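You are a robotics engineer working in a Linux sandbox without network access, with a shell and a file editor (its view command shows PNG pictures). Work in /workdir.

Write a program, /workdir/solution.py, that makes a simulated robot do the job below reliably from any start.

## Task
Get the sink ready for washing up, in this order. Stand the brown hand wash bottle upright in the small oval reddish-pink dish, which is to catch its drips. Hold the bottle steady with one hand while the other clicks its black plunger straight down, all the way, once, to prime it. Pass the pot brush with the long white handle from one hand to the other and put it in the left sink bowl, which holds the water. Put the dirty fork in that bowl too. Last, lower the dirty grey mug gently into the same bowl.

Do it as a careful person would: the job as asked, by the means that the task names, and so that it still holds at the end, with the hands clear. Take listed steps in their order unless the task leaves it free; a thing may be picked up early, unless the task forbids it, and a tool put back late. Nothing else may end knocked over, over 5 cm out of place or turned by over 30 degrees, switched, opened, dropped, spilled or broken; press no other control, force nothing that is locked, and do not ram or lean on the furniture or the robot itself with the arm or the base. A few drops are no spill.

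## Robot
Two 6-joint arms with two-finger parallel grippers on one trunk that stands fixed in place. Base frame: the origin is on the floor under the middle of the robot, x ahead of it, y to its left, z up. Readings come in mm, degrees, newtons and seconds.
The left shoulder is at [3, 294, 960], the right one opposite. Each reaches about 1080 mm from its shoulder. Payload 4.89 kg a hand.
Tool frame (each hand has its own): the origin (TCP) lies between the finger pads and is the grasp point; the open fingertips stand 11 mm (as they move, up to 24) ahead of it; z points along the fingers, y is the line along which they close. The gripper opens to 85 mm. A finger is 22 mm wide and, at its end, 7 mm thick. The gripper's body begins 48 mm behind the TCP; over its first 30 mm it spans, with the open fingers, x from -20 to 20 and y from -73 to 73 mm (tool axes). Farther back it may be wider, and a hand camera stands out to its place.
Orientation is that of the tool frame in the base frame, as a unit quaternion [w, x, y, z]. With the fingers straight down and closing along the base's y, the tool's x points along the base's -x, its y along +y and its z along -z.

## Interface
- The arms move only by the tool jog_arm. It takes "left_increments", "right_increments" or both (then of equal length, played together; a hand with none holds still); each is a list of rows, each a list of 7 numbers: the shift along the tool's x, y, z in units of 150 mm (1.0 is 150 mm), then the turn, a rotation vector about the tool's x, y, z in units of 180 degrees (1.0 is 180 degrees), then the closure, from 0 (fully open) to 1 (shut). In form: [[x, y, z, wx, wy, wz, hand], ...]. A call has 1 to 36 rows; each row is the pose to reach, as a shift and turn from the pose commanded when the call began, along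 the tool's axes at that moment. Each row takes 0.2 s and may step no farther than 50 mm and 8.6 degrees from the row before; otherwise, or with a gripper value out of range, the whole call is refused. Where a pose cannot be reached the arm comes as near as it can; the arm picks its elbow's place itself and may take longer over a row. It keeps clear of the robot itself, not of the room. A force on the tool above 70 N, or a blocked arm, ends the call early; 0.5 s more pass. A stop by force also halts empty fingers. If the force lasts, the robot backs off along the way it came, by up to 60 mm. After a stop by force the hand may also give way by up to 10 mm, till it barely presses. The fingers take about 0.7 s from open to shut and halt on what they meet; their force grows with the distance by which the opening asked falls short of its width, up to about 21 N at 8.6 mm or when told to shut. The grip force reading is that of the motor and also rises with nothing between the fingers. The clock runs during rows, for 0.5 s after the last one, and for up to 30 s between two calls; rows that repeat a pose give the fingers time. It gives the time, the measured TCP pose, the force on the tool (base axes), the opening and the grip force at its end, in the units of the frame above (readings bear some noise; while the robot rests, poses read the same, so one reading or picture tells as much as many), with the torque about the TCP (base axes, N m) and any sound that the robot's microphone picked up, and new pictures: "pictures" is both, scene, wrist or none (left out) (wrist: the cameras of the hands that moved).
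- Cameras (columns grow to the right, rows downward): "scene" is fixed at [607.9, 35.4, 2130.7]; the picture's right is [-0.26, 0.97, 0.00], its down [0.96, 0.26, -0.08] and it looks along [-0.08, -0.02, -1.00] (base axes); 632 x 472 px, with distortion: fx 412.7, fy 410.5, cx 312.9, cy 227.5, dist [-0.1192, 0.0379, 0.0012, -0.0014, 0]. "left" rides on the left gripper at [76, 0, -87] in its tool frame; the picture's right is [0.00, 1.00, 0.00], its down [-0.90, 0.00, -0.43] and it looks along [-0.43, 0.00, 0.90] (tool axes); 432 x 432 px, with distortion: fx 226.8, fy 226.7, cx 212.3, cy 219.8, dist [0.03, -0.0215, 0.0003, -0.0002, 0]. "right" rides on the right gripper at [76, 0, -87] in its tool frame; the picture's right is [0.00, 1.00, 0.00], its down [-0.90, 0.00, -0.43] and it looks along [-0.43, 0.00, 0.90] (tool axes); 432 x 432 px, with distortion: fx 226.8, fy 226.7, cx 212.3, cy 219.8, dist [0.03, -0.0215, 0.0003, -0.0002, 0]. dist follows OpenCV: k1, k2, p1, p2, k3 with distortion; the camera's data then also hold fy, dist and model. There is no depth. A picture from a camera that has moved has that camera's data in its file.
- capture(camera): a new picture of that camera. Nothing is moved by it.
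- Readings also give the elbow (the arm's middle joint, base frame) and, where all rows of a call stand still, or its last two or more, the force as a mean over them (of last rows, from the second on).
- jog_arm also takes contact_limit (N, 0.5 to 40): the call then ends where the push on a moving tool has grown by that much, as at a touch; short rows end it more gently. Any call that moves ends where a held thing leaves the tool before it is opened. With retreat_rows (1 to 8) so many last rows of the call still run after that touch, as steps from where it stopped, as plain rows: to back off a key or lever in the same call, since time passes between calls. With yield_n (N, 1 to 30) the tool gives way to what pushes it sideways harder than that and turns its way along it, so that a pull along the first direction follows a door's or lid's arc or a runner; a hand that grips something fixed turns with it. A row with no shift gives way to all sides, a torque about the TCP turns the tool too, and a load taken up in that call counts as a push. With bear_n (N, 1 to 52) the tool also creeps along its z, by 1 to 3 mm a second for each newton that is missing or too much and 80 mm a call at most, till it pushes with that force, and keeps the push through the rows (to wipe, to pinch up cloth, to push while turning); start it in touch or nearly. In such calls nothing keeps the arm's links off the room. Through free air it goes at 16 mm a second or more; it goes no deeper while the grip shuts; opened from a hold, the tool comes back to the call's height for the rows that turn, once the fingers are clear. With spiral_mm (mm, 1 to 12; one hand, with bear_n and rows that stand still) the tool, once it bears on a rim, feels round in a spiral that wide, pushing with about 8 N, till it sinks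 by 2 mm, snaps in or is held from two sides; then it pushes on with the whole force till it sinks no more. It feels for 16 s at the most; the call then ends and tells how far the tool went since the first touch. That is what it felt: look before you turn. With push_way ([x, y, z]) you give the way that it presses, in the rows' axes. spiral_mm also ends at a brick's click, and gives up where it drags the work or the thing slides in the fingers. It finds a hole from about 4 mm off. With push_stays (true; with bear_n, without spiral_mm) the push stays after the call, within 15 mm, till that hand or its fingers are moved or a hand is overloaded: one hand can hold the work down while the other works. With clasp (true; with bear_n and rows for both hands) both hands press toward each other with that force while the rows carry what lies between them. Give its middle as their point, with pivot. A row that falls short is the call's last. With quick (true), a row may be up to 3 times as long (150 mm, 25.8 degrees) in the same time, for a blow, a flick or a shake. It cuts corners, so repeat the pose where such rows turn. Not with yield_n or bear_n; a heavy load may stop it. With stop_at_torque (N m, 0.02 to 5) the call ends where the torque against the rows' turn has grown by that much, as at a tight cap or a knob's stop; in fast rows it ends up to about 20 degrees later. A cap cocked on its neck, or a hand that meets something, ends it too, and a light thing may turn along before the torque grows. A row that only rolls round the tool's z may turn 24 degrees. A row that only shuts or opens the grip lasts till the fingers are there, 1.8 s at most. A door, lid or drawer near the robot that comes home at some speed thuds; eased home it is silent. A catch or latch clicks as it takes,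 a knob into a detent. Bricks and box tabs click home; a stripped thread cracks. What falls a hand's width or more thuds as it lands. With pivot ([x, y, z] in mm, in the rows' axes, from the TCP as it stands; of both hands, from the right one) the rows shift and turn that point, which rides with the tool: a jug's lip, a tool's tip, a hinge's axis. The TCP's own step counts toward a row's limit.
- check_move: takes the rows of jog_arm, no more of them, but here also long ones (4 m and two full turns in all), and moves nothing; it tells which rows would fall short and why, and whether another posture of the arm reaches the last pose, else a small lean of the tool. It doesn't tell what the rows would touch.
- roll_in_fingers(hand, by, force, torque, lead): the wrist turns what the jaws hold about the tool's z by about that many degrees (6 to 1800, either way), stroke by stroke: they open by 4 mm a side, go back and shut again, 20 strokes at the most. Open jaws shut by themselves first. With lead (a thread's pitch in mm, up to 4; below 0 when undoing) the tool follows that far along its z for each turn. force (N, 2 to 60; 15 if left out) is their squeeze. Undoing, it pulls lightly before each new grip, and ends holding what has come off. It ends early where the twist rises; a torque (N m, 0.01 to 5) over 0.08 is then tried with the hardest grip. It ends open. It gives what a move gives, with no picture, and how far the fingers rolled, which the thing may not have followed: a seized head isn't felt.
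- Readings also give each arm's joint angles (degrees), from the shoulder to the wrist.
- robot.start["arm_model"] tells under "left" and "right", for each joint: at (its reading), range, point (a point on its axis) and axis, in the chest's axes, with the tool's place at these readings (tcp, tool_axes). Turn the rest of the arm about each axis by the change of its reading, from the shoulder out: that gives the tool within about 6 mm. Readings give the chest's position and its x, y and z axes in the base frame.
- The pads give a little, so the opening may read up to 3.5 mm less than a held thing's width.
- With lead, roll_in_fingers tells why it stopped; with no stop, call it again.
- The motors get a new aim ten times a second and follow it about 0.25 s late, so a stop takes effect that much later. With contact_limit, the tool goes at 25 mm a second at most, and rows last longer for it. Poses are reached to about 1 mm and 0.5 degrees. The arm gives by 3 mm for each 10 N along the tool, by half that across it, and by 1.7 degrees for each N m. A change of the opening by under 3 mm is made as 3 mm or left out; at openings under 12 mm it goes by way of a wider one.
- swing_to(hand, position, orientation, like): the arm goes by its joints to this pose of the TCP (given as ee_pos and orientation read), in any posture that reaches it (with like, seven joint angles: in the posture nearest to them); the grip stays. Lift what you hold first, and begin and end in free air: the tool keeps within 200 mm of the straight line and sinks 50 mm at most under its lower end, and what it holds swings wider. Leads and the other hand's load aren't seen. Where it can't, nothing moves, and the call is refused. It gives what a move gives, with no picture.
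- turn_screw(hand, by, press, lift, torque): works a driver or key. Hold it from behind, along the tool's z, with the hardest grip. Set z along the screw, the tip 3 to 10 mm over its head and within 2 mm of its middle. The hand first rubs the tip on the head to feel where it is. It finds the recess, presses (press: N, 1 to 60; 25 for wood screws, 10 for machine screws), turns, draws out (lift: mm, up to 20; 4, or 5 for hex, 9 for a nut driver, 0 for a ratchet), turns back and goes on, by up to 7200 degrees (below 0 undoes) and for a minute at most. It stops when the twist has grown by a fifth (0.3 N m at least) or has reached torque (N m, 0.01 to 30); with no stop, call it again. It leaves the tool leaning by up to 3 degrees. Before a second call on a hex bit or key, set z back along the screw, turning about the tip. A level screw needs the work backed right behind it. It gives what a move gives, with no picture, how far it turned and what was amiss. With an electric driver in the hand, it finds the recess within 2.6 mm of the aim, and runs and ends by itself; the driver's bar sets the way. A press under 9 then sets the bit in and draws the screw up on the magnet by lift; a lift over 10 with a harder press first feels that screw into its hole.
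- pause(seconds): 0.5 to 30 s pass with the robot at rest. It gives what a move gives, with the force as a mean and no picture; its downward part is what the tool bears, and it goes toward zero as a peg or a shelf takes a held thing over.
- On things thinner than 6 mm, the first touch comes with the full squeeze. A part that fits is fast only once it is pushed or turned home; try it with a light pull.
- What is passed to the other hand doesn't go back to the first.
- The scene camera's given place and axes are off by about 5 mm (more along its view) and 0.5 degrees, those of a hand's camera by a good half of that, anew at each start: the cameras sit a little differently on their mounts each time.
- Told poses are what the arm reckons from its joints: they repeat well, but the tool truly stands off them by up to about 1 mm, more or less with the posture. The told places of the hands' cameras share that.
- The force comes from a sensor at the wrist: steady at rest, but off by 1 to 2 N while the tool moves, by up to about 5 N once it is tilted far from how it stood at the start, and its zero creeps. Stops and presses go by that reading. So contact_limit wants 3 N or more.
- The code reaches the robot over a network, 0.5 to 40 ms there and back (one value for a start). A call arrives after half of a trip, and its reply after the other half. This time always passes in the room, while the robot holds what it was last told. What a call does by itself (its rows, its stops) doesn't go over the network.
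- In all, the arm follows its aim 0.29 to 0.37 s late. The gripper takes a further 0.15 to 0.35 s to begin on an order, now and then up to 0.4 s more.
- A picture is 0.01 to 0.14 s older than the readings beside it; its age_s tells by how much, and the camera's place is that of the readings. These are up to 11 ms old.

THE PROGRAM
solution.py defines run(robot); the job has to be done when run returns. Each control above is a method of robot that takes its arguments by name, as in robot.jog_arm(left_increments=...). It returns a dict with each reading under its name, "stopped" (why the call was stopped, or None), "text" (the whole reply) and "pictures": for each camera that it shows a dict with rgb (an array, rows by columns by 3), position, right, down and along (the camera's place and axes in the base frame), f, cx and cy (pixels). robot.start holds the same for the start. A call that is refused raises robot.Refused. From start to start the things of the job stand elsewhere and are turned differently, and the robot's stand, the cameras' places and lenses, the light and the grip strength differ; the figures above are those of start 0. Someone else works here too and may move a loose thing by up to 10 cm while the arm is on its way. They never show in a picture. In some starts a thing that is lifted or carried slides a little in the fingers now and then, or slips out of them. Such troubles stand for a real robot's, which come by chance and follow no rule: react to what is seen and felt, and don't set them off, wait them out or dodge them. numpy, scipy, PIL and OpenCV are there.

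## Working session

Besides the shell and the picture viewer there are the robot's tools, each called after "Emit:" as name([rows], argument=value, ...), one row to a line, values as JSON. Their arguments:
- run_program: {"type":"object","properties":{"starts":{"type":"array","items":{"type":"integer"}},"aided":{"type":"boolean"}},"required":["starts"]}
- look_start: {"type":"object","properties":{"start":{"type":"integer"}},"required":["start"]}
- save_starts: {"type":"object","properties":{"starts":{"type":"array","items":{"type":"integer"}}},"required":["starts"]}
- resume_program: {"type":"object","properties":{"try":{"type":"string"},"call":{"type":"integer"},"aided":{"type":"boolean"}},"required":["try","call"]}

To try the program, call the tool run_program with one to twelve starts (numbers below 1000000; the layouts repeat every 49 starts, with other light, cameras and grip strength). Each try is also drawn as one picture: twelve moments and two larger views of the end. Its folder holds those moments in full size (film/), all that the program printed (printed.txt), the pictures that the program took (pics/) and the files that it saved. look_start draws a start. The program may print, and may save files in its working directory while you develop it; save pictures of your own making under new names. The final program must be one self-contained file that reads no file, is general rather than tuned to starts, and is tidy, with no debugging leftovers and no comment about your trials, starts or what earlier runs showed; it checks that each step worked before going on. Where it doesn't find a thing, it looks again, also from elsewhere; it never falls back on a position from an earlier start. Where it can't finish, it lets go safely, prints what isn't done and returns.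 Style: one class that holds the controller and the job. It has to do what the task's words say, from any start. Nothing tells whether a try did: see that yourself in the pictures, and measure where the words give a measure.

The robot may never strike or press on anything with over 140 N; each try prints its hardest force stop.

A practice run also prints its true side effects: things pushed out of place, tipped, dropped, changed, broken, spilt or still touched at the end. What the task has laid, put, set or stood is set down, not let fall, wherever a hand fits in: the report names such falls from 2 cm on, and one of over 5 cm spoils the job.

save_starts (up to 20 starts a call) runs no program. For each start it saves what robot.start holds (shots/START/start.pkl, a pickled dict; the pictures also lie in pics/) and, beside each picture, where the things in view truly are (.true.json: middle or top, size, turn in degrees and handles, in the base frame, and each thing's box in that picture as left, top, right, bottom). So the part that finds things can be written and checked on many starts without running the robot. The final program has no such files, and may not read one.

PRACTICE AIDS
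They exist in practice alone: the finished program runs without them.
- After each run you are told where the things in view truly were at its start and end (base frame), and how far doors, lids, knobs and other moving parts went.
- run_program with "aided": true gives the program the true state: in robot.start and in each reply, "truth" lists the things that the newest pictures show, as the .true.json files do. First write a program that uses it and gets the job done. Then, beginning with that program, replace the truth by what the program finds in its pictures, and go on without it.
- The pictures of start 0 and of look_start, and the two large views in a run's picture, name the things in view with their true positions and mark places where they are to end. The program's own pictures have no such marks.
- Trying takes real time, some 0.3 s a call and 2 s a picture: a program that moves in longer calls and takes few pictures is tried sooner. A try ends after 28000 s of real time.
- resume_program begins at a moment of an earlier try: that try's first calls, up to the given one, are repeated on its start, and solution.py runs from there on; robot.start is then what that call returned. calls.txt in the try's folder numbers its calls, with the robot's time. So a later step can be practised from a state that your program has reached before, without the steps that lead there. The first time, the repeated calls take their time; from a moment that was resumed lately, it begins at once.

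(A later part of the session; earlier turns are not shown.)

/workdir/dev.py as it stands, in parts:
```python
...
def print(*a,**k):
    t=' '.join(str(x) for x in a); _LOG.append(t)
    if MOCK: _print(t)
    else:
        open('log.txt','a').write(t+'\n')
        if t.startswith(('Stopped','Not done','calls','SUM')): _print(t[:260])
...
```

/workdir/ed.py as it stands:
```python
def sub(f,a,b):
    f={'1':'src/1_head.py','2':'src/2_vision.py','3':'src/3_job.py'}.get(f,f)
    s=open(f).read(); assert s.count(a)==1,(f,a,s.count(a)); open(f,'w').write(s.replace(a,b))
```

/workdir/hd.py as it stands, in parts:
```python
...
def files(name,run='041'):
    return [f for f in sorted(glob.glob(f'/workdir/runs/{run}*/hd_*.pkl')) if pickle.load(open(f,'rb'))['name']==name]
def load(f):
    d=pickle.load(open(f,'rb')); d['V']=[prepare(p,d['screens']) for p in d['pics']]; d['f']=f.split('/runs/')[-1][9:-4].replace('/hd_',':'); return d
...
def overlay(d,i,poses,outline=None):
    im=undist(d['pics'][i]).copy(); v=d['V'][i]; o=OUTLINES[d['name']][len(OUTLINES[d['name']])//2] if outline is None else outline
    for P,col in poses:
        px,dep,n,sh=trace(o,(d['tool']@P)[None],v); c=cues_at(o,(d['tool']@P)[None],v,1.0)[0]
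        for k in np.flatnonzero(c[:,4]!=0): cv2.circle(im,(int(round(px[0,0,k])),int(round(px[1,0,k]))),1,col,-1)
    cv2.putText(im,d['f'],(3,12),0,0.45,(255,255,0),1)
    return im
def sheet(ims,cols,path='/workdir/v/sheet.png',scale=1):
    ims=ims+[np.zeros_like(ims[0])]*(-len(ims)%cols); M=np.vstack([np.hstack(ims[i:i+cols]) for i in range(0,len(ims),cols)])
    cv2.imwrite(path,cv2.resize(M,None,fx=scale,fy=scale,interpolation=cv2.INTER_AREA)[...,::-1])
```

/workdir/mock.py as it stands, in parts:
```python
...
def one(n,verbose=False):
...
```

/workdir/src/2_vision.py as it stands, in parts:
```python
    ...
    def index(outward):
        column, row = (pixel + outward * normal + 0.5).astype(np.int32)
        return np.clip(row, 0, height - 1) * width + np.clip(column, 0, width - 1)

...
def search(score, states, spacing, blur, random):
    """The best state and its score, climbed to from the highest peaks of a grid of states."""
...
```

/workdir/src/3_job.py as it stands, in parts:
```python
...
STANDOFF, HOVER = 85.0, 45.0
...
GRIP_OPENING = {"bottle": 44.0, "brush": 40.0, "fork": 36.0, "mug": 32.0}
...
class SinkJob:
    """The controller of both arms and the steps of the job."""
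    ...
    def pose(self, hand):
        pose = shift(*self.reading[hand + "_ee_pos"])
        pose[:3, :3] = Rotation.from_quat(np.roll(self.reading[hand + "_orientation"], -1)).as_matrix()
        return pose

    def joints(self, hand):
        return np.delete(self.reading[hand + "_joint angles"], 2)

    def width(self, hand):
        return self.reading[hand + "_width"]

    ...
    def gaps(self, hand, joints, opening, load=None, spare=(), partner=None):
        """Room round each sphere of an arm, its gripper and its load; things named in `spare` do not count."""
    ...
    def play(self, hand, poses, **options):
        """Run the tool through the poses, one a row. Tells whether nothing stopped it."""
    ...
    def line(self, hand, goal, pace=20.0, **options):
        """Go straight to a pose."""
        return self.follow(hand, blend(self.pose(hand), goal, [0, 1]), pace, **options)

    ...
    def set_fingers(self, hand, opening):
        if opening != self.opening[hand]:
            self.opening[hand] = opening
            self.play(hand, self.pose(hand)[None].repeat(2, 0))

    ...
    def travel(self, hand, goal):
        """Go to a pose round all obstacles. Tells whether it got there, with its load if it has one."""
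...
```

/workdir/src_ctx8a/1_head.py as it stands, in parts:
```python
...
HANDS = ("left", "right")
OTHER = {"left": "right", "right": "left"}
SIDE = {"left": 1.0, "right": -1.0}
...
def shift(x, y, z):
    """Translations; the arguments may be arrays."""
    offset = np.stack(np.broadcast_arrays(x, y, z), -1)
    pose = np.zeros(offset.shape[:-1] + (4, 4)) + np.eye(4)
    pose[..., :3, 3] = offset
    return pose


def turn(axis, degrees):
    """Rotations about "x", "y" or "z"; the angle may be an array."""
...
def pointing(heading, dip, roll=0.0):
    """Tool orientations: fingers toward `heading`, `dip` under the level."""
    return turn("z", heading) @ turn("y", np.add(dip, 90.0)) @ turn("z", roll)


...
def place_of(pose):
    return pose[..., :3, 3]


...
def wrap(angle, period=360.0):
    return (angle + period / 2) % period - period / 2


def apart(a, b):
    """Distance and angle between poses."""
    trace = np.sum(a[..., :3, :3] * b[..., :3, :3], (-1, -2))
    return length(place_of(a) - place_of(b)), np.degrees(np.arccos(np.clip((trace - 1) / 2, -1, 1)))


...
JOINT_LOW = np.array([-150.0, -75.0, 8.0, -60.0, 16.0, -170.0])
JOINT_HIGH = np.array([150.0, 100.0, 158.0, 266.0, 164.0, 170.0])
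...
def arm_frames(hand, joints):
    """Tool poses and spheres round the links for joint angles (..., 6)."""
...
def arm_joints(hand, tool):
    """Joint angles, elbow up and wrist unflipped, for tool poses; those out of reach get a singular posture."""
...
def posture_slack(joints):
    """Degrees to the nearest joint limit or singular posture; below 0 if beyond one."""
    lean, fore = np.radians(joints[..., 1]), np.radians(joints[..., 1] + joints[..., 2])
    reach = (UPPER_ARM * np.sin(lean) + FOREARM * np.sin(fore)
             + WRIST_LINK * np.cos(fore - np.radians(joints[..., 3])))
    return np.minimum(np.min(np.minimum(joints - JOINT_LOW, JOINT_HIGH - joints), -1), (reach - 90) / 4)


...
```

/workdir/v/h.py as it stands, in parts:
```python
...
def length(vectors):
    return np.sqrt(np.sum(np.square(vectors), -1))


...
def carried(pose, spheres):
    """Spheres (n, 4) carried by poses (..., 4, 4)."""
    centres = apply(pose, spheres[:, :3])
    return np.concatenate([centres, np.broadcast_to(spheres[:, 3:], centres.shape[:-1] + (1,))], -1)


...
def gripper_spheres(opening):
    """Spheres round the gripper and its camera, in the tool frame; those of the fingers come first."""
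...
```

```bash
cd /workdir && cp -r src src_ctx9a && grep -n "posture_slack" src/* dev.py mock.py && cat > e10.py <<'EOF'
from ed import sub
sub('1','''def posture_slack(joints):
    """Degrees to the nearest joint limit or singular posture; below 0 if beyond one."""
''','''def posture_slack(joints, opening):
    """Degrees to the nearest joint limit, singular posture or touch of knuckles and wrist; below 0 if beyond one."""
''')
sub('1','''    return np.minimum(np.min(np.minimum(joints - JOINT_LOW, JOINT_HIGH - joints), -1), (reach - 90) / 4)
''','''    sharpest_bend = 154 - max(opening - 44, 0) / 4 + wrap(joints[..., 5] - 58, 180) ** 2 / 300
    return np.min([np.min(np.minimum(joints - JOINT_LOW, JOINT_HIGH - joints), -1), (reach - 90) / 4,
                   sharpest_bend - joints[..., 4]], 0)
''')
sub('3','slack = posture_slack(joints)\n','slack = posture_slack(joints, opening)\n')
sub('3','5 * posture_slack(joints)]','5 * posture_slack(joints, self.width(hand))]')
sub('3','''        cost[posture_slack(arm_joints(giver, tools @ shift(0, 0, -STANDOFF))) < 1] = np.inf  # it could not draw back
''','''        drawn_back = arm_joints(giver, tools @ shift(0, 0, -STANDOFF))
        cost[posture_slack(drawn_back, GRIP_OPENING["brush"]) < 1] = np.inf
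''')
EOF
python3 e10.py && cat > probe2.py <<'EOF'


def run(robot):
    import pickle,re
    job=SinkJob(robot); out=[]; job.sink=shift(3000,0,-2000)
    R=np.random.default_rng(0)
    for hand in HANDS:
      job.line(OTHER[hand],shift(330,SIDE[OTHER[hand]]*600,1350)@pointing(0,90),30)
      for w,base in ((85.,[0,0,70,70,90,0]),(40.,[0,0,70,70,90,0]),(40.,[0,0,80,150,120,60]),(20.,[0,0,80,150,120,-80])):
        job.set_fingers(hand,w); print(job.travel(hand,arm_frames(hand,np.array(base,float))[0]),job.joints(hand))
        q0=job.joints(hand).copy(); n=0
        while n<70:
            q=R.uniform(JOINT_LOW*[0.5,1,1,1,1,1],JOINT_HIGH*[0.6,1,1,1,1,1])
            Q=np.linspace(q0,q,31)[1:]; T=arm_frames(hand,Q)[0]
            room=np.minimum(job.gaps(hand,Q,w).min(1)+2.5,posture_slack(Q,w)-1)
            ok=(room>0)&(apart(T,job.pose(hand))[1]<165)&(T[:,0,3]>200)&(T[:,2,3]>740)&(T[:,2,3]<1450)
            k=np.argmin(np.r_[ok,False])
            if k<12: continue
            n+=1; Q=Q[:k]; T=T[:k]; steps=np.linalg.inv(job.pose(hand))@T
            rows=np.c_[place_of(steps)/150,Rotation.from_matrix(steps[:,:3,:3]).as_rotvec()/np.pi,np.full(k,1-w/85)]
            try: r=robot.check_move(**{hand+'_increments':rows.tolist()})['text']
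            except robot.Refused as e: r='REFUSED '+str(e)
            out.append((hand,w,Q,r,job.gaps(hand,Q,w),posture_slack(Q,w)))
      job.travel(hand,shift(330,SIDE[hand]*600,1350)@pointing(0,90))
    pickle.dump(out,open('map.pkl','wb'))
    job.travel('left',arm_frames('left',np.array([0,0,70,70,90,-110.]))[0])
    P=job.pose('left'); t=job.reading['t']
    print(job.play('left',P@shift(0,0,0)@turn('z',np.arange(1,33)*7.)),job.reading['t']-t,job.joints('left'))
    P=job.pose('left'); t=job.reading['t']
    print(job.play('left',P@turn('z',-np.arange(1,33)*6.5)@turn('x',np.arange(1,33)*1.)),job.reading['t']-t,job.joints('left'))
    print(job.reading['text'][:600])
EOF
cat src/1_head.py src/2_vision.py src/3_job.py probe2.py > solution.py
```

```text
src/1_head.py:254:def posture_slack(joints):
src/3_job.py:113:        slack = posture_slack(joints)
src/3_job.py:206:            return np.c_[gaps, inland, 5 * posture_slack(joints)]
src/3_job.py:636:        cost[posture_slack(arm_joints(giver, tools @ shift(0, 0, -STANDOFF))) < 1] = np.inf  # it could not draw back
mock.py:24:            if posture_slack(q).min()<-4 or np.abs(np.diff(q,axis=0)).max()>30: print('!!! JUMP',np.abs(np.diff(q,axis=0)).max(0),st[:7])
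```

Emit:
run_program(starts=[0], aided=true)

```text
start 0: the program ran to its end; ended at 76 s after 577 calls; force stops 0; side effects: none; picture: runs/044_start0/film.png
truly, at the start (base frame, mm): hand wash bottle middle [883.0, 87.0, 1007.0], turned 45.0 degrees; trinket dish middle [349.0, 94.0, 919.0], turned -107.0 degrees; black hand wash pump middle [885.0, 85.0, 1122.0], slid to -0.0 (shut 0.0, open 12.0); pot brush middle [639.0, -572.0, 770.0], turned 12.0 degrees; left sink bowl top [638.0, -95.0, 751.0], turned -90.0 degrees; dirty fork middle [368.0, -297.0, 921.0], turned -84.0 degrees; dirty mug middle [369.0, 418.0, 957.0], turned 45.0 degrees
truly, at the end (base frame, mm): hand wash bottle middle [883.0, 87.0, 1007.0], turned 45.0 degrees; trinket dish middle [349.0, 94.0, 919.0], turned -107.0 degrees; black hand wash pump middle [885.0, 85.0, 1122.0], slid to -0.0 (shut 0.0, open 12.0); pot brush middle [639.0, -572.0, 770.0], turned 12.0 degrees; left sink bowl top [638.0, -95.0, 751.0], turned -90.0 degrees; dirty fork middle [368.0, -297.0, 921.0], turned -84.0 degrees; dirty mug middle [369.0, 418.0, 957.0], turned 45.0 degrees; baking pan middle [822.0, 295.0, 1120.0], turned -90.0 degrees; cutlery holder middle [714.0, 205.0, 995.0], turned -90.0 degrees; dish rack middle [705.0, 326.0, 1012.0], turned -90.0 degrees; vinegar jug cap middle [526.0, -919.0, 1219.0], turned -89.0 degrees; dish rack drip tray middle [705.0, 326.0, 918.0], turned -90.0 degrees; mixing bowl middle [861.0, 262.0, 1010.0], turned -89.0 degrees
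truly, parts that move: black hand wash pump slides from 0 (shut) to 12 (open) mm: -0 at the start, -0 to -0 on the way, -0 at the end; pull-down spray head slides from 0 (shut) to 60 (open) mm: -0 at the start, -0 to -0 on the way, -0 at the end; tap spout turns from 0 (shut) to -75 (open) degrees: 0 at the start, 0 to 0 on the way, 0 at the end; tap lever turns from 0 (shut) to 40 (open) degrees: 0 at the start, 0 to 0 on the way, 0 at the end
True [ 0.   0.  70.  70.  89.9 -0.1]
True [ 0.   0.  70.  70.  89.9  0. ]
True [  0.    0.   79.8 149.5 119.9  60.1]
True [ 1.000e-01  0.000e+00  8.010e+01  1.503e+02  1.202e+02 -8.010e+01]
True [ 0.1 -0.1 70.  69.9 90.   0.2]
True [ 0.1 -0.1 70.  70.  90.   0.2]
True [ 0.000e+00 -1.000e-01  8.010e+01  1.500e+02  1.198e+02  5.990e+01]
True [  0.    0.   80.2 150.4 119.9 -80. ]
True 2.700000000000003 [ 4.000e-01 -1.000e-01  7.030e+01  7.030e+01  9.040e+01 -1.754e+02]
True 7.099999999999994 [-15.4 -13.9  90.3  86.7  60.   19.7]
t: 76.3
left_ee_pos: [527.6, 284.0, 1276.3]
left_orientation: [0.076, -0.267, 0.924, -0.261]
left_contact_force: [-0.7, -0.3, 1.5]
left_moment: [0.13, 0.01, 0.07]
left_width: 20.0
left_grip_force: 0.1
left_joint angles: [-15.4, -13.9, 0.0, 90.3, 86.7, 60.0, 19.7]
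left_elbow: [-36.1, 386.0, 1373.0]
right_ee_pos: [330.3, -600.6, 1350.1]
right_orientation: [0.0, -0.002, 1.0, 0.001]
right_contact_force: [-1.5, -0.5, 0.2]
right_moment: [0.06, -0.24, -0.01]
right_width: 20.4
right_grip_force: 0.0
right_joint angles: [-58.2, -17.0, 0.0, 71.8, 54.8, 89.9, -58.4]
right_elbow: [-0.2, -310.8, 1366.1]
lef
```

```bash
cd /workdir && sed -i 's/posture_slack(q).min()/posture_slack(q,40).min()/' mock.py && python3 - <<'EOF'
import pickle,re,numpy as np
np.set_printoptions(precision=0,suppress=True,linewidth=200)
out=pickle.load(open('runs/044_start0/map.pkl','rb')); n=0
for hand,w,Q,r,g,s in out:
    m=re.search(r'\(row (\d+): ([^;]*); short by ([\d.]+) mm and ([\d.]+)',r)
    if not m:
        if 'REFUSED' in r: print(r[:100])
        continue
    i=int(m.group(1))-1; n+=1
    print(hand,w,Q[i],m.group(2)[:34],m.group(3),m.group(4),'gap',g[i].min().round(),g[i].argmin(),'slack',s[i].round(1),i,len(Q))
print(n,len(out),out[0][3])
EOF
```

```text
left 40.0 [-20.  46.  55.  -8. 110.  75.] the arm would meet the robot's bod 3.0 1.0 gap 2.0 40 slack 45.1 21 22
left 40.0 [-42.  57.  44.   4. 136.  38.] the arm would meet the robot's bod 21.0 2.0 gap 14.0 59 slack 18.9 19 22
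left 40.0 [ 37.  47.  68.  -9. 118. 141.] the arm would meet the robot's bod 5.0 2.0 gap 2.0 24 slack 29.0 24 25
left 40.0 [-62.  34. 142.  59.  67. -81.] the arm would meet the robot's bod 6.0 2.0 gap -1.0 35 slack 15.6 29 30
left 20.0 [ 46.  44.  52.  12. 148.  85.] the arm would meet the robot's bod 17.0 5.0 gap 38.0 50 slack 8.1 19 23
right 85.0 [ 62.  23.  75.  77. 137. -69.] the arm would meet the other arm 22.0 6.0 gap 22.0 19 slack 16.6 22 23
right 85.0 [-45.  21.  77. -13. 112.   1.] the arm would meet the robot's bod 8.0 2.0 gap 1.0 35 slack 42.2 21 22
right 40.0 [ -8.  33. 117. -16. 106.  70.] the arm would meet the robot's bod 15.0 7.0 gap -0.0 25 slack 41.0 26 27
right 40.0 [ 12.  58.  50.  19. 151.  58.] the arm would meet the robot's bod 20.0 4.0 gap 48.0 59 slack 3.2 25 26
right 40.0 [ -58.   -7.  138.   75.   88. -112.] the arm would meet the robot's bod 9.0 3.0 gap 11.0 24 slack 20.2 24 25
right 40.0 [-73.  -0. 142.  77.  89.  49.] the arm would meet the robot's bod 20.0 5.0 gap 6.0 27 slack 16.1 29 30
right 40.0 [-42.  30.  56.   5. 136.  51.] the arm would meet the robot's bod 21.0 7.0 gap 27.0 47 slack 18.6 23 25
right 20.0 [-49.  56.  68.   2. 146.  47.] the arm would meet the robot's bod 23.0 5.0 gap 5.0 59 slack 8.8 21 23
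13 560 every row is in reach
```

```bash
cd /workdir && cat src/1_head.py > v/h.py && python3 - <<'EOF'
import sys; sys.path.insert(0,'v')
from h import *
import pickle,re
np.set_printoptions(precision=0,suppress=True,linewidth=200)
out=pickle.load(open('runs/044_start0/map.pkl','rb')); OK=[]
def dist(hand,q,w):
    T,L=arm_frames(hand,q); G=carried(T,gripper_spheres(w)); G=np.vstack([G,L[21:]])
    return length(G[:,None,:3]-L[None,:,:3])-G[:,3:]-L[:,3]
for hand,w,Q,r,g,s in out:
    m=re.search(r'\(row (\d+): ([^;]*); short by ([\d.]+) mm and ([\d.]+)',r)
    i=int(m.group(1))-1 if m else len(Q)
    for q in Q[:i]: D=dist(hand,q,w); OK.append(np.r_[D[:32,:11].min(),D[:32,11:16].min(),D[32:37,:16].min(),D[37:41,:16].min(),D[41:,:15].min(),q])
    if not m: continue
    for j in (i,):
        D=dist(hand,Q[j],w); print(Q[j],w,m.group(3),'fing up/fore',D[:32,:11].min().round(),D[:32,11:16].min(0),'body',D[32:37,:16].min().round(),'cam',D[37:41,:16].min().round(),'wr',D[41:,:15].min().round())
OK=np.array(OK)
for c in range(5): print(c,np.sort(OK[:,c])[:25])
EOF
```

```text
[-20.  46.  55.  -8. 110.  75.] 40.0 3.0 fing up/fore 78.0 [33.  1. -8. -0. 36.] body 17.0 cam 35.0 wr 50.0
[-42.  57.  44.   4. 136.  38.] 40.0 21.0 fing up/fore 171.0 [131.  95.  57.  29.  10.] body 18.0 cam 4.0 wr 61.0
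[ 37.  47.  68.  -9. 118. 141.] 40.0 5.0 fing up/fore 80.0 [31. -8. -1. 34. 69.] body 17.0 cam -8.0 wr 42.0
[-62.  34. 142.  59.  67. -81.] 40.0 6.0 fing up/fore -11.0 [310. 268. 232. 205. 190.] body 3.0 cam -2.0 wr 55.0
[ 46.  44.  52.  12. 148.  85.] 20.0 17.0 fing up/fore 235.0 [183. 129.  76.  28.   5.] body 18.0 cam 61.0 wr 77.0
[ 62.  23.  75.  77. 137. -69.] 85.0 22.0 fing up/fore 344.0 [291. 236. 183. 134.  94.] body 102.0 cam 79.0 wr 154.0
[-45.  21.  77. -13. 112.   1.] 85.0 8.0 fing up/fore 64.0 [46. -1. -9.  3. 26.] body 10.0 cam 6.0 wr 41.0
[ -8.  33. 117. -16. 106.  70.] 40.0 15.0 fing up/fore 43.0 [ 20. -10.  -9.   2.  41.] body 14.0 cam 26.0 wr 42.0
[ 12.  58.  50.  19. 151.  58.] 40.0 20.0 fing up/fore 267.0 [216. 164. 112.  62.  21.] body 32.0 cam 36.0 wr 88.0
[ -58.   -7.  138.   75.   88. -112.] 40.0 9.0 fing up/fore 1.0 [318. 269. 225. 186. 158.] body 50.0 cam 78.0 wr 115.0
[-73.  -0. 142.  77.  89.  49.] 40.0 20.0 fing up/fore -4.0 [325. 275. 229. 189. 158.] body 31.0 cam 41.0 wr 90.0
[-42.  30.  56.   5. 136.  51.] 40.0 21.0 fing up/fore 176.0 [133.  90.  50.  17.   2.] body 15.0 cam 22.0 wr 62.0
[-49.  56.  68.   2. 146.  47.] 20.0 23.0 fing up/fore 201.0 [157. 111.  71.  36.   7.] body 11.0 cam -5.0 wr 59.0
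0 [-7. -1. -1.  2.  3.  7.  7.  8. 10. 12. 16. 16. 17. 18. 22. 22. 29. 30. 32. 34. 35. 36. 37. 37. 37.]
1 [-7. -7. -6. -4. -4. -2. -0. -0.  2.  4.  6.  6.  7.  7.  8.  9.  9. 10. 10. 10. 10. 11. 13. 13. 14.]
2 [12. 13. 14. 16. 16. 17. 18. 19. 19. 20. 20. 21. 21. 21. 22. 22. 22. 23. 24. 24. 24. 27. 27. 27. 27.]
3 [-50. -45. -39. -32. -28. -25. -23. -19. -18. -12. -12. -12. -10.  -9.  -9.  -8.  -7.  -7.  -6.  -5.  -5.  -5.  -5.  -4.  -3.]
4 [31. 32. 33. 34. 35. 35. 36. 36. 37. 37. 38. 39. 39. 40. 40. 41. 41. 42. 42. 43. 43. 44. 44. 45. 45.]
```

```bash
cd /workdir && grep -h -o "as far as the arm can: .*" runs/0[1-4]*/log.txt | sed 's/row [0-9, ]*//g; s/short by.*//' | sort | uniq -c; grep -l "as far as the arm can" runs/0[1-4]*/log.txt; ls runs/*/log.txt | wc -l; cat mock.py
```

```text
      1 as far as the arm can: (: the arm would meet the other arm; 
     13 as far as the arm can: (: the arm would meet the robot's body; 
runs/036_start1/log.txt
runs/041_start136/log.txt
runs/041_start2/log.txt
runs/042_start1/log.txt
113
import os; os.environ['OMP_NUM_THREADS']=os.environ['OPENBLAS_NUM_THREADS']='1'
import sys,pickle,time,io,contextlib,copy
exec(open('src/1_head.py').read()+open('src/2_vision.py').read()+open('src/3_job.py').read()+open('dev.py').read())
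from tab import things
MOCK=True
class Refused(Exception): pass
class Mock:
    Refused=Refused
    def __init__(s,n):
        s.start=pickle.load(open(f'shots/{n}/start.pkl','rb')); s.tr=copy.deepcopy(things(n)); s.start['truth']=list(s.tr.values()); s.rep=dict(s.start); s.t=0
        s.T={h:SinkJob.pose(type('x',(),{'reading':s.start}),h) for h in HANDS}; s.mingap=(99,None)
    def jog_arm(s,**kw):
        rep=dict(s.rep); rep['stopped']=None; rep['text']=''; rep['truth']=None
        fr=sys._getframe(1); st=[]
        while fr: st.append(fr.f_code.co_name); fr=fr.f_back
        for h in HANDS:
            rows=kw.get(h+'_increments')
            if rows is None: continue
            rows=np.array(rows); assert 1<=len(rows)<=36 and np.isfinite(rows).all()
            P=shift(*(rows[:,:3]*150).T); P[:,:3,:3]=Rotation.from_rotvec(rows[:,3:6]*np.pi).as_matrix(); P=s.T[h]@P
            A=np.concatenate([[s.T[h]],P]); d,a=apart(A[:-1],A[1:])
            if d.max()>50 or a.max()>8.6: raise Refused(f'step {d.max()} {a.max()} {st}')
            q=arm_joints(h,A); 
            if posture_slack(q,40).min()<-4 or np.abs(np.diff(q,axis=0)).max()>30: print('!!! JUMP',np.abs(np.diff(q,axis=0)).max(0),st[:7])
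            T=P[-1]
            if 'contact_limit' in kw and 'lower' in st:
                nm,inn=s.job.load[h]; z={'bottle':914,'brush':700 if (T@inn)[2,3]<900 else 924}.get(nm,750); dz=z-(T@inn)[2,3]
                if dz>0: T=shift(0,0,dz)@T; rep['stopped']='touch'
            if 'bear_n' in kw: T=shift(0,0,-17)@T
            rep[h+'_contact_force']=[0,0,26*('bear_n' in kw)]
            s.T[h]=T; s.t+=0.5+(0.2*len(rows) if 'contact_limit' not in kw else max(0.2*len(rows),d.sum()/25))
            rep[h+'_ee_pos']=list(T[:3,3]); rep[h+'_orientation']=list(np.roll(Rotation.from_matrix(T[:3,:3]).as_quat(),1))
            rep[h+'_joint angles']=list(np.insert(arm_joints(h,T),2,0))
            w=85*(1-rows[-1,6])
            if w<1:
                w=rep[h+'_width'] if rep[h+'_width']<27 else 0
                if ('grasp' in st or 'take_over' in st) and 'set_fingers' in st:
                    f=sys._getframe(1)
                    while 'name' not in f.f_locals and f.f_code.co_name!='take_over': f=f.f_back
                    w={'bottle':25,'brush':14,'fork':7,'mug':3}[f.f_locals.get('name','brush')]
            rep[h+'_width']=w
        rep['t']=s.t; s.rep=rep; return rep
class MockJob(DevJob):
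    def check_cameras(self): pass
    def spot_load(self,hand): return self.pose(hand)@self.load[hand][1]
    def find_sink(self):
        b=self.robot.truth['left sink bowl']['top']; self.sink=shift(b[0],b[1],0.)
    def spot(self,name,hand,around=None):
        self.robot.n+=1
        if name not in self.things: self.things[name]=true_pose(name,self.robot.truth[_NAMES[name]])
        return True
def one(n,verbose=False):
    m=Mock(n); j=MockJob(Spy(m)); m.job=j; t=time.process_time()
    if verbose: j.run(); return
    buf=io.StringIO()
    with contextlib.redirect_stdout(buf):
        try: j.run()
        except Exception as e:
            import traceback; print('Stopped: EXC',traceback.format_exc()[-600:])
    L=buf.getvalue().split('\n')
    _print(n,f'sim {m.t:.0f}s calls {j.robot.n} cpu {time.process_time()-t:.0f}',' '.join(l.split()[1][0]+l.split()[2][0].upper() for l in L if l.startswith('   grip')),'sep',[l.split('sep ')[1].split()[0] for l in L if 'berth' in l and 'sep' in l][1:],[l.strip() for l in L if 'Stopped' in l or 'Not done' in l or 'FAILED' in l or '!!!' in l or 'SUM' in l],flush=True)
    open(f'v/mock{n}.txt','w').write(buf.getvalue())
if __name__=='__main__':
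    if len(sys.argv)==2: one(int(sys.argv[1]),True)
    else:
        import multiprocessing as mp
        with mp.Pool(2) as p: list(p.imap_unordered(one,range(int(sys.argv[1]),int(sys.argv[2])) if sys.argv[1]!='l' else map(int,sys.argv[2:])))
```

```bash
cd /workdir && grep -B22 -A14 "meet the other arm" runs/041_start2/log.txt | cut -c1-220 | grep -E "^#|angles|out of reach|ee_pos|orient|width"
```

```text
#134 t357.0 L play<travel<<genexpr><park n24  p[ 330.4  479.4 1280.5] F[ 0.8  0.  -0.2] M[0.0, 0.09, 0.02] w39.9 g0.1  
#135 t361.2 R play<travel n14  p[ 481.5  -71.1 1120.6] F[1.4 0.4 0.8] M[0.02, 0.14, -0.1] w12.8 g34.7  
#136 t365.8 L play<travel n19  p[ 518.9   60.3 1156.6] F[1.1 2.2 1.1] M[-0.01, 0.0, -0.04] w39.9 g0.1  
#137 t371.1 L play<follow<line<feel n23 {'contact_limit': 6} p[ 494.6   -9.1 1113.4] F[1.  2.  1.1] M[0.0, 0.01, -0.03] w39.9 g0.1  
#138 t372.8 L play<set_fingers<pinch<take_over n2  p[ 494.8   -8.9 1113.5] F[3.7 1.9 1. ] M[-0.02, -0.05, -0.04] w17.2 g34.9  
#139 t374.3 R play<set_fingers n2  p[ 480.5  -70.7 1120.4] F[1.4 0.2 0.2] M[-0.03, 0.15, -0.11] w17.2 g0.0  
#140 t376.4 L play<follow<line n7  p[ 495.6   -6.9 1124.4] F[ 2.8 12.4 -9.7] M[-1.31, 0.29, 0.08] w17.2 g34.8  
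#141 t378.0 R play<set_fingers n2  p[ 481.4  -72.3 1124.4] F[-2.2 -9.7 10.4] M[2.0, 0.0, -0.37] w12.0 g35.1  
#142 t379.5 L play<set_fingers n2  p[ 496.    -6.5 1124.9] F[ 5.8 12.2 -9.1] M[-1.15, 0.33, -0.06] w39.7 g0.0  
#143 t380.8 L play<follow<line<back_off n9  p[ 499.9    3.2 1134.6] F[ 0.   6.5 -9.7] M[-0.35, -0.26, -0.11] w39.3 g0.0  
left_ee_pos: [499.9, 3.2, 1134.6]
left_orientation: [0.167, 0.651, 0.643, -0.367]
left_width: 39.3
left_joint angles: [12.6, 8.2, 0.0, 91.6, 90.8, 43.1, -82.0]
left hand out of reach, approached as far as the arm can: row 3 (row 3: the arm would meet the other arm; short by 12.0 mm and 0.0 degrees)
right_ee_pos: [482.4, -71.0, 1124.9]
right_orientation: [-0.19, -0.635, 0.728, -0.177]
right_width: 12.0
right_joint angles: [35.1, 19.4, 0.0, 69.3, 67.8, 112.2, -42.9]
```

```bash
cd /workdir && for s in 2 5 7 8 130 136; do echo == $s; grep -E "HELD brush|take |RES|lost|grip brush|berth brush|spot brush.*NO|FAILED" runs/042_start$s/log.txt | cut -c1-170; done
```

```text
== 2
RES stand_bottle 0
   grip brush right gaps 32 -0 19 ahead -157 z[  2.9 -13.6 -99. ] x[97.8 20.8 -0. ] q[-32.8  29.6 116.2 151.4  95.7 134.9] 18.4s
#69 HELD brush change 7 mm 6 deg tilt 6 off-side 10 centre err [ 0.1 -0.5 -6.1] true tilt 12
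#82 HELD brush change 4 mm 24 deg tilt 23 off-side 10 centre err [ 2.1  2.9 -4.8] true tilt 16
#97 HELD brush change 2 mm 24 deg tilt 23 off-side 18 centre err [ 0.3 -0.3  0.9] true tilt 24
RES swung by 30
#112 HELD brush change 16 mm 20 deg tilt 20 off-side 10 centre err [  0.5   0.1 -13.9] true tilt 31
   take True w 17.6
   berth brush left K[ 22.  66. 796.] yaw 30 tilt 10 cost 6.1 sep 282 armgap 28 q[ 46.  48.  74. 115. 117.  72.]
RES move_brush 0
== 5
RES stand_bottle 0
   grip brush right gaps 41 2 11 ahead -158 z[-13.6  -2.9 -99. ] x[ 96.8  20.7 -13.9] q[-23.9  29.  112.1 134.6  94.7 144.2] 15.1s
#81 HELD brush change 6 mm 16 deg tilt 16 off-side 12 centre err [ 2.  -3.2  3.3] true tilt 13
#94 HELD brush change 4 mm 9 deg tilt 9 off-side 12 centre err [0.8 2.  3. ] true tilt 19
RES swung by 23
#109 HELD brush change 10 mm 35 deg tilt 30 off-side 13 centre err [-6.5  3.2 -6.9] true tilt 28
SUM   take False w 40.0
#119 HELD brush change 6 mm 29 deg tilt 24 off-side 3 centre err [  0.1  -1.4 -12.9] true tilt 17
SUM   take False w 40.0
   berth brush right K[-210.  120.  927.] yaw 90 tilt 0 cost 8.4 sep 150 armgap 69 q[ 38.  33.  76.  76.  76. 129.]
SUM #131 spot brush left NO match 3.8 1.7s K[-223.6  122.6   81.1] err [ 3.9 -5.   1. ] 0 tilt 32
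   grip brush left gaps 59 6 26 ahead -156 z[-13.9 -13.8 -98.1] x[ -1.2  99.  -13.8] q[ 24.7   2.6 118.3 116.9  79.4 -65.5] 37.5s
SUM #137 spot brush left NO match 2.3 0.7s K[-220.4  121.6   86.4] err [ 3.5 -8.3  1. ] 6 tilt 32
SUM #140 spot brush left NO match 3.3 1.6s K[ -83.6  158.1 -177.3] err [  61.2 -137.5 -126. ] 102 tilt 32
   grip brush left gaps 26 -2 18 ahead -152 z[-17.4 -25.2 -95.2] x[ 10.8  95.6 -27.3] q[ 21.4  -0.8 123.  118.   72.6 -76.9] 34.4s
#157 HELD brush change 7 mm 6 deg tilt 6 off-side 17 centre err [ 1.9 -2.3 -4.2] true tilt 23
   take True w 17.6
   berth brush right K[  0.  44. 796.] yaw 135 tilt 0 cost 2.7 sep 291 armgap 44 q[  15.   37.   99.  144.   74. -120.]
RES move_brush 2
== 7
RES stand_bottle 0
   grip brush right gaps 37 2 15 ahead -158 z[-13.6  -3.  -99. ] x[ 96.8  21.1 -13.9] q[-20.   39.1  93.  125.3  94.3 147.9] 17.9s
#70 HELD brush change 7 mm 23 deg tilt 22 off-side 12 centre err [-3.9 -3.6  4.7] true tilt 12
#84 HELD brush change 14 mm 24 deg tilt 23 off-side 30 centre err [ -0.8   1.7 -16.1] true tilt 17
RES swung by 19
#99 HELD brush change 5 mm 27 deg tilt 25 off-side 12 centre err [-2.4  4.9 -0.8] true tilt 26
SUM   take False w 40.1
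#109 HELD brush change 7 mm 27 deg tilt 25 off-side 7 centre err [ -3.    1.4 -10.8] true tilt 18
SUM   take False w 40.1
   berth brush right K[-210.  120.  927.] yaw 90 tilt 0 cost 9.7 sep 37 armgap 53 q[ 36.  42.  60.  72.  84. 127.]
SUM #123 spot brush left NO match 3.0 1.6s K[-189.7   34.    87.5] err [ -76.6  -50.1 -128. ] 14 tilt 4
SUM #126 spot brush right NO match 2.4 1.6s K[-492.7 -192.6   90.5] err [   -381.3     174.1 -100928. ] 17 tilt 4
SUM #129 spot brush left NO match 2.0 1.7s K[-206.1  123.6   88.3] err [ 4.4 -8.4 -1. ] 15 tilt 4
SUM #132 spot brush right NO match 2.7 1.7s K[ -83.6  158.9 -177.8] err [  73.7 -115.4 -128. ] 109 tilt 4
   grip brush left gaps 38 -2 17 ahead -151 z[-30.2  -5.1 -95.2] x[ 26.   95.6 -13.4] q[ 21.4  17.   98.8 100.4  80.9 -86.1] 32.0s
#148 HELD brush change 6 mm 10 deg tilt 10 off-side 12 centre err [-4.2  2.4 -3.8] true tilt 4
   take True w 17.5
   berth brush right K[ 22. -44. 796.] yaw -45 tilt 0 cost 2.6 sep 238 armgap 66 q[ 31.  48.  75. 114. 115.  75.]
RES move_brush 1
== 8
RES stand_bottle 0
   grip brush right gaps 43 3 11 ahead -159 z[  -0.   -0. -100.] x[97.8 20.9 -0. ] q[-37.4  42.4  88.2 130.7  90.  130.5] 15.3s
#69 HELD brush change 9 mm 16 deg tilt 15 off-side 12 centre err [-3.6 -3.2 -9.4] true tilt 14
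#83 HELD brush change 14 mm 3 deg tilt 3 off-side 12 centre err [ 2.3  5.2 -6. ] true tilt 20
#98 HELD brush change 13 mm 28 deg tilt 25 off-side 31 centre err [-8.5  1.8 -1. ] true tilt 33
RES swung by 31
#113 HELD brush change 28 mm 11 deg tilt 11 off-side 13 centre err [ -0.2   8.8 -28.9] true tilt 44
SUM   take False w 39.9
#123 HELD brush change 20 mm 12 deg tilt 10 off-side 12 centre err [  6.5   6.9 -47.7] true tilt 34
SUM   take False w 39.9
   berth brush right K[-210.  180.  927.] yaw -150 tilt 0 cost 4.3 sep 103 armgap 73 q[ 25.   9. 104. 111.  88. -10.]
   grip brush left gaps 39 -4 14 ahead -151 z[ -1.4  30.6 -95.2] x[-87.9 -45.7 -13.4] q[ 40.6  31.8  77.7  97.1 102.9  70.6] 13.2s
#149 HELD brush change 3 mm 4 deg tilt 4 off-side 11 centre err [-1.7 -0.4 -5.5] true tilt 7
   take True w 16.3
   berth brush right K[-22.  22. 796.] yaw 135 tilt 0 cost 2.3 sep 239 armgap 59 q[   2.   46.   74.  102.   93. -131.]
RES move_brush 1
== 130
RES stand_bottle 0
   grip brush right gaps 41 3 15 ahead -159 z[  -0.   -0. -100.] x[97.7 21.4 -0. ] q[-35.2  29.5 113.1 142.7  90.  132.4] 13.2s
#69 HELD brush change 5 mm 7 deg tilt 5 off-side 13 centre err [-2.5  4.7  5.6] true tilt 19
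#82 HELD brush change 4 mm 13 deg tilt 13 off-side 13 centre err [-3.2 -0.5 -1.3] true tilt 24
RES swung by 23
#97 HELD brush change 7 mm 19 deg tilt 18 off-side 14 centre err [-0.2  4.5 -7.4] true tilt 33
   take True w 18.0
   berth brush left K[ 22.  44. 796.] yaw 45 tilt 10 cost 6.1 sep 254 armgap 45 q[ 50.  52.  69. 117. 126.  96.]
RES move_brush 0
== 136
RES stand_bottle 0
   grip brush right gaps 42 3 10 ahead -159 z[  -0.   -0. -100.] x[97.8 20.8 -0. ] q[-30.   38.6  95.7 134.3  90.  138. ] 16.0s
#70 HELD brush change 16 mm 18 deg tilt 16 off-side 12 centre err [ -2.7   4.8 -16.5] true tilt 12
#83 HELD brush change 3 mm 12 deg tilt 11 off-side 12 centre err [-3.2 -0.2  4.6] true tilt 20
RES swung by 24
#98 HELD brush change 21 mm 15 deg tilt 14 off-side 13 centre err [  6.7   3.3 -15.7] true tilt 35
   take True w 9.5
   berth brush left K[  0.  44. 816.] yaw 30 tilt 29 cost 9.6 sep 252 armgap 18 q[ 39.  47.  68. 122. 106.  68.]
RES move_brush 0
```

```bash
cd /workdir && cat hd.py && cat > h2.py <<'EOF'
from hd import *
import sys
F=files('brush','042'); ims=[]; a,b=int(sys.argv[1]),int(sys.argv[2])
for f in F[a:b]:
    d=load(f); o=1-HANDS.index(d['hand']); print(d['f'],end=' ')
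    ims+=[overlay(d,i,[(d['true'],(0,255,0)),(d['found'],(255,0,0))]) for i in (o,1-o)]
sheet(ims,4,scale=1.1)
EOF
python3 h2.py 0 12 | tail -3; ls v/*.png -t | head -2
```

```text
import pickle,glob,numpy as np,cv2
src=''.join(open(f'/workdir/src/{f}').read() for f in ('1_head.py','2_vision.py','3_job.py'))
exec(src)
np.set_printoptions(precision=1,suppress=True,linewidth=200)
def files(name,run='041'):
    return [f for f in sorted(glob.glob(f'/workdir/runs/{run}*/hd_*.pkl')) if pickle.load(open(f,'rb'))['name']==name]
def load(f):
    d=pickle.load(open(f,'rb')); d['V']=[prepare(p,d['screens']) for p in d['pics']]; d['f']=f.split('/runs/')[-1][9:-4].replace('/hd_',':'); return d
def undist(p):
    K=np.array([[p['f'],0,p['cx']],[0,p['fy'],p['cy']],[0,0,1]]); return cv2.undistort(np.ascontiguousarray(p['rgb']),K,np.array(p['dist']))
def overlay(d,i,poses,outline=None):
    im=undist(d['pics'][i]).copy(); v=d['V'][i]; o=OUTLINES[d['name']][len(OUTLINES[d['name']])//2] if outline is None else outline
    for P,col in poses:
        px,dep,n,sh=trace(o,(d['tool']@P)[None],v); c=cues_at(o,(d['tool']@P)[None],v,1.0)[0]
        for k in np.flatnonzero(c[:,4]!=0): cv2.circle(im,(int(round(px[0,0,k])),int(round(px[1,0,k]))),1,col,-1)
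    cv2.putText(im,d['f'],(3,12),0,0.45,(255,255,0),1)
    return im
def sheet(ims,cols,path='/workdir/v/sheet.png',scale=1):
    ims=ims+[np.zeros_like(ims[0])]*(-len(ims)%cols); M=np.vstack([np.hstack(ims[i:i+cols]) for i in range(0,len(ims),cols)])
    cv2.imwrite(path,cv2.resize(M,None,fx=scale,fy=scale,interpolation=cv2.INTER_AREA)[...,::-1])
1:078 1:105 130:069 130:082 130:097 136:070 136:083 136:098 2:069 2:082 2:097 2:112 v/sheet.png
v/slips.png
```

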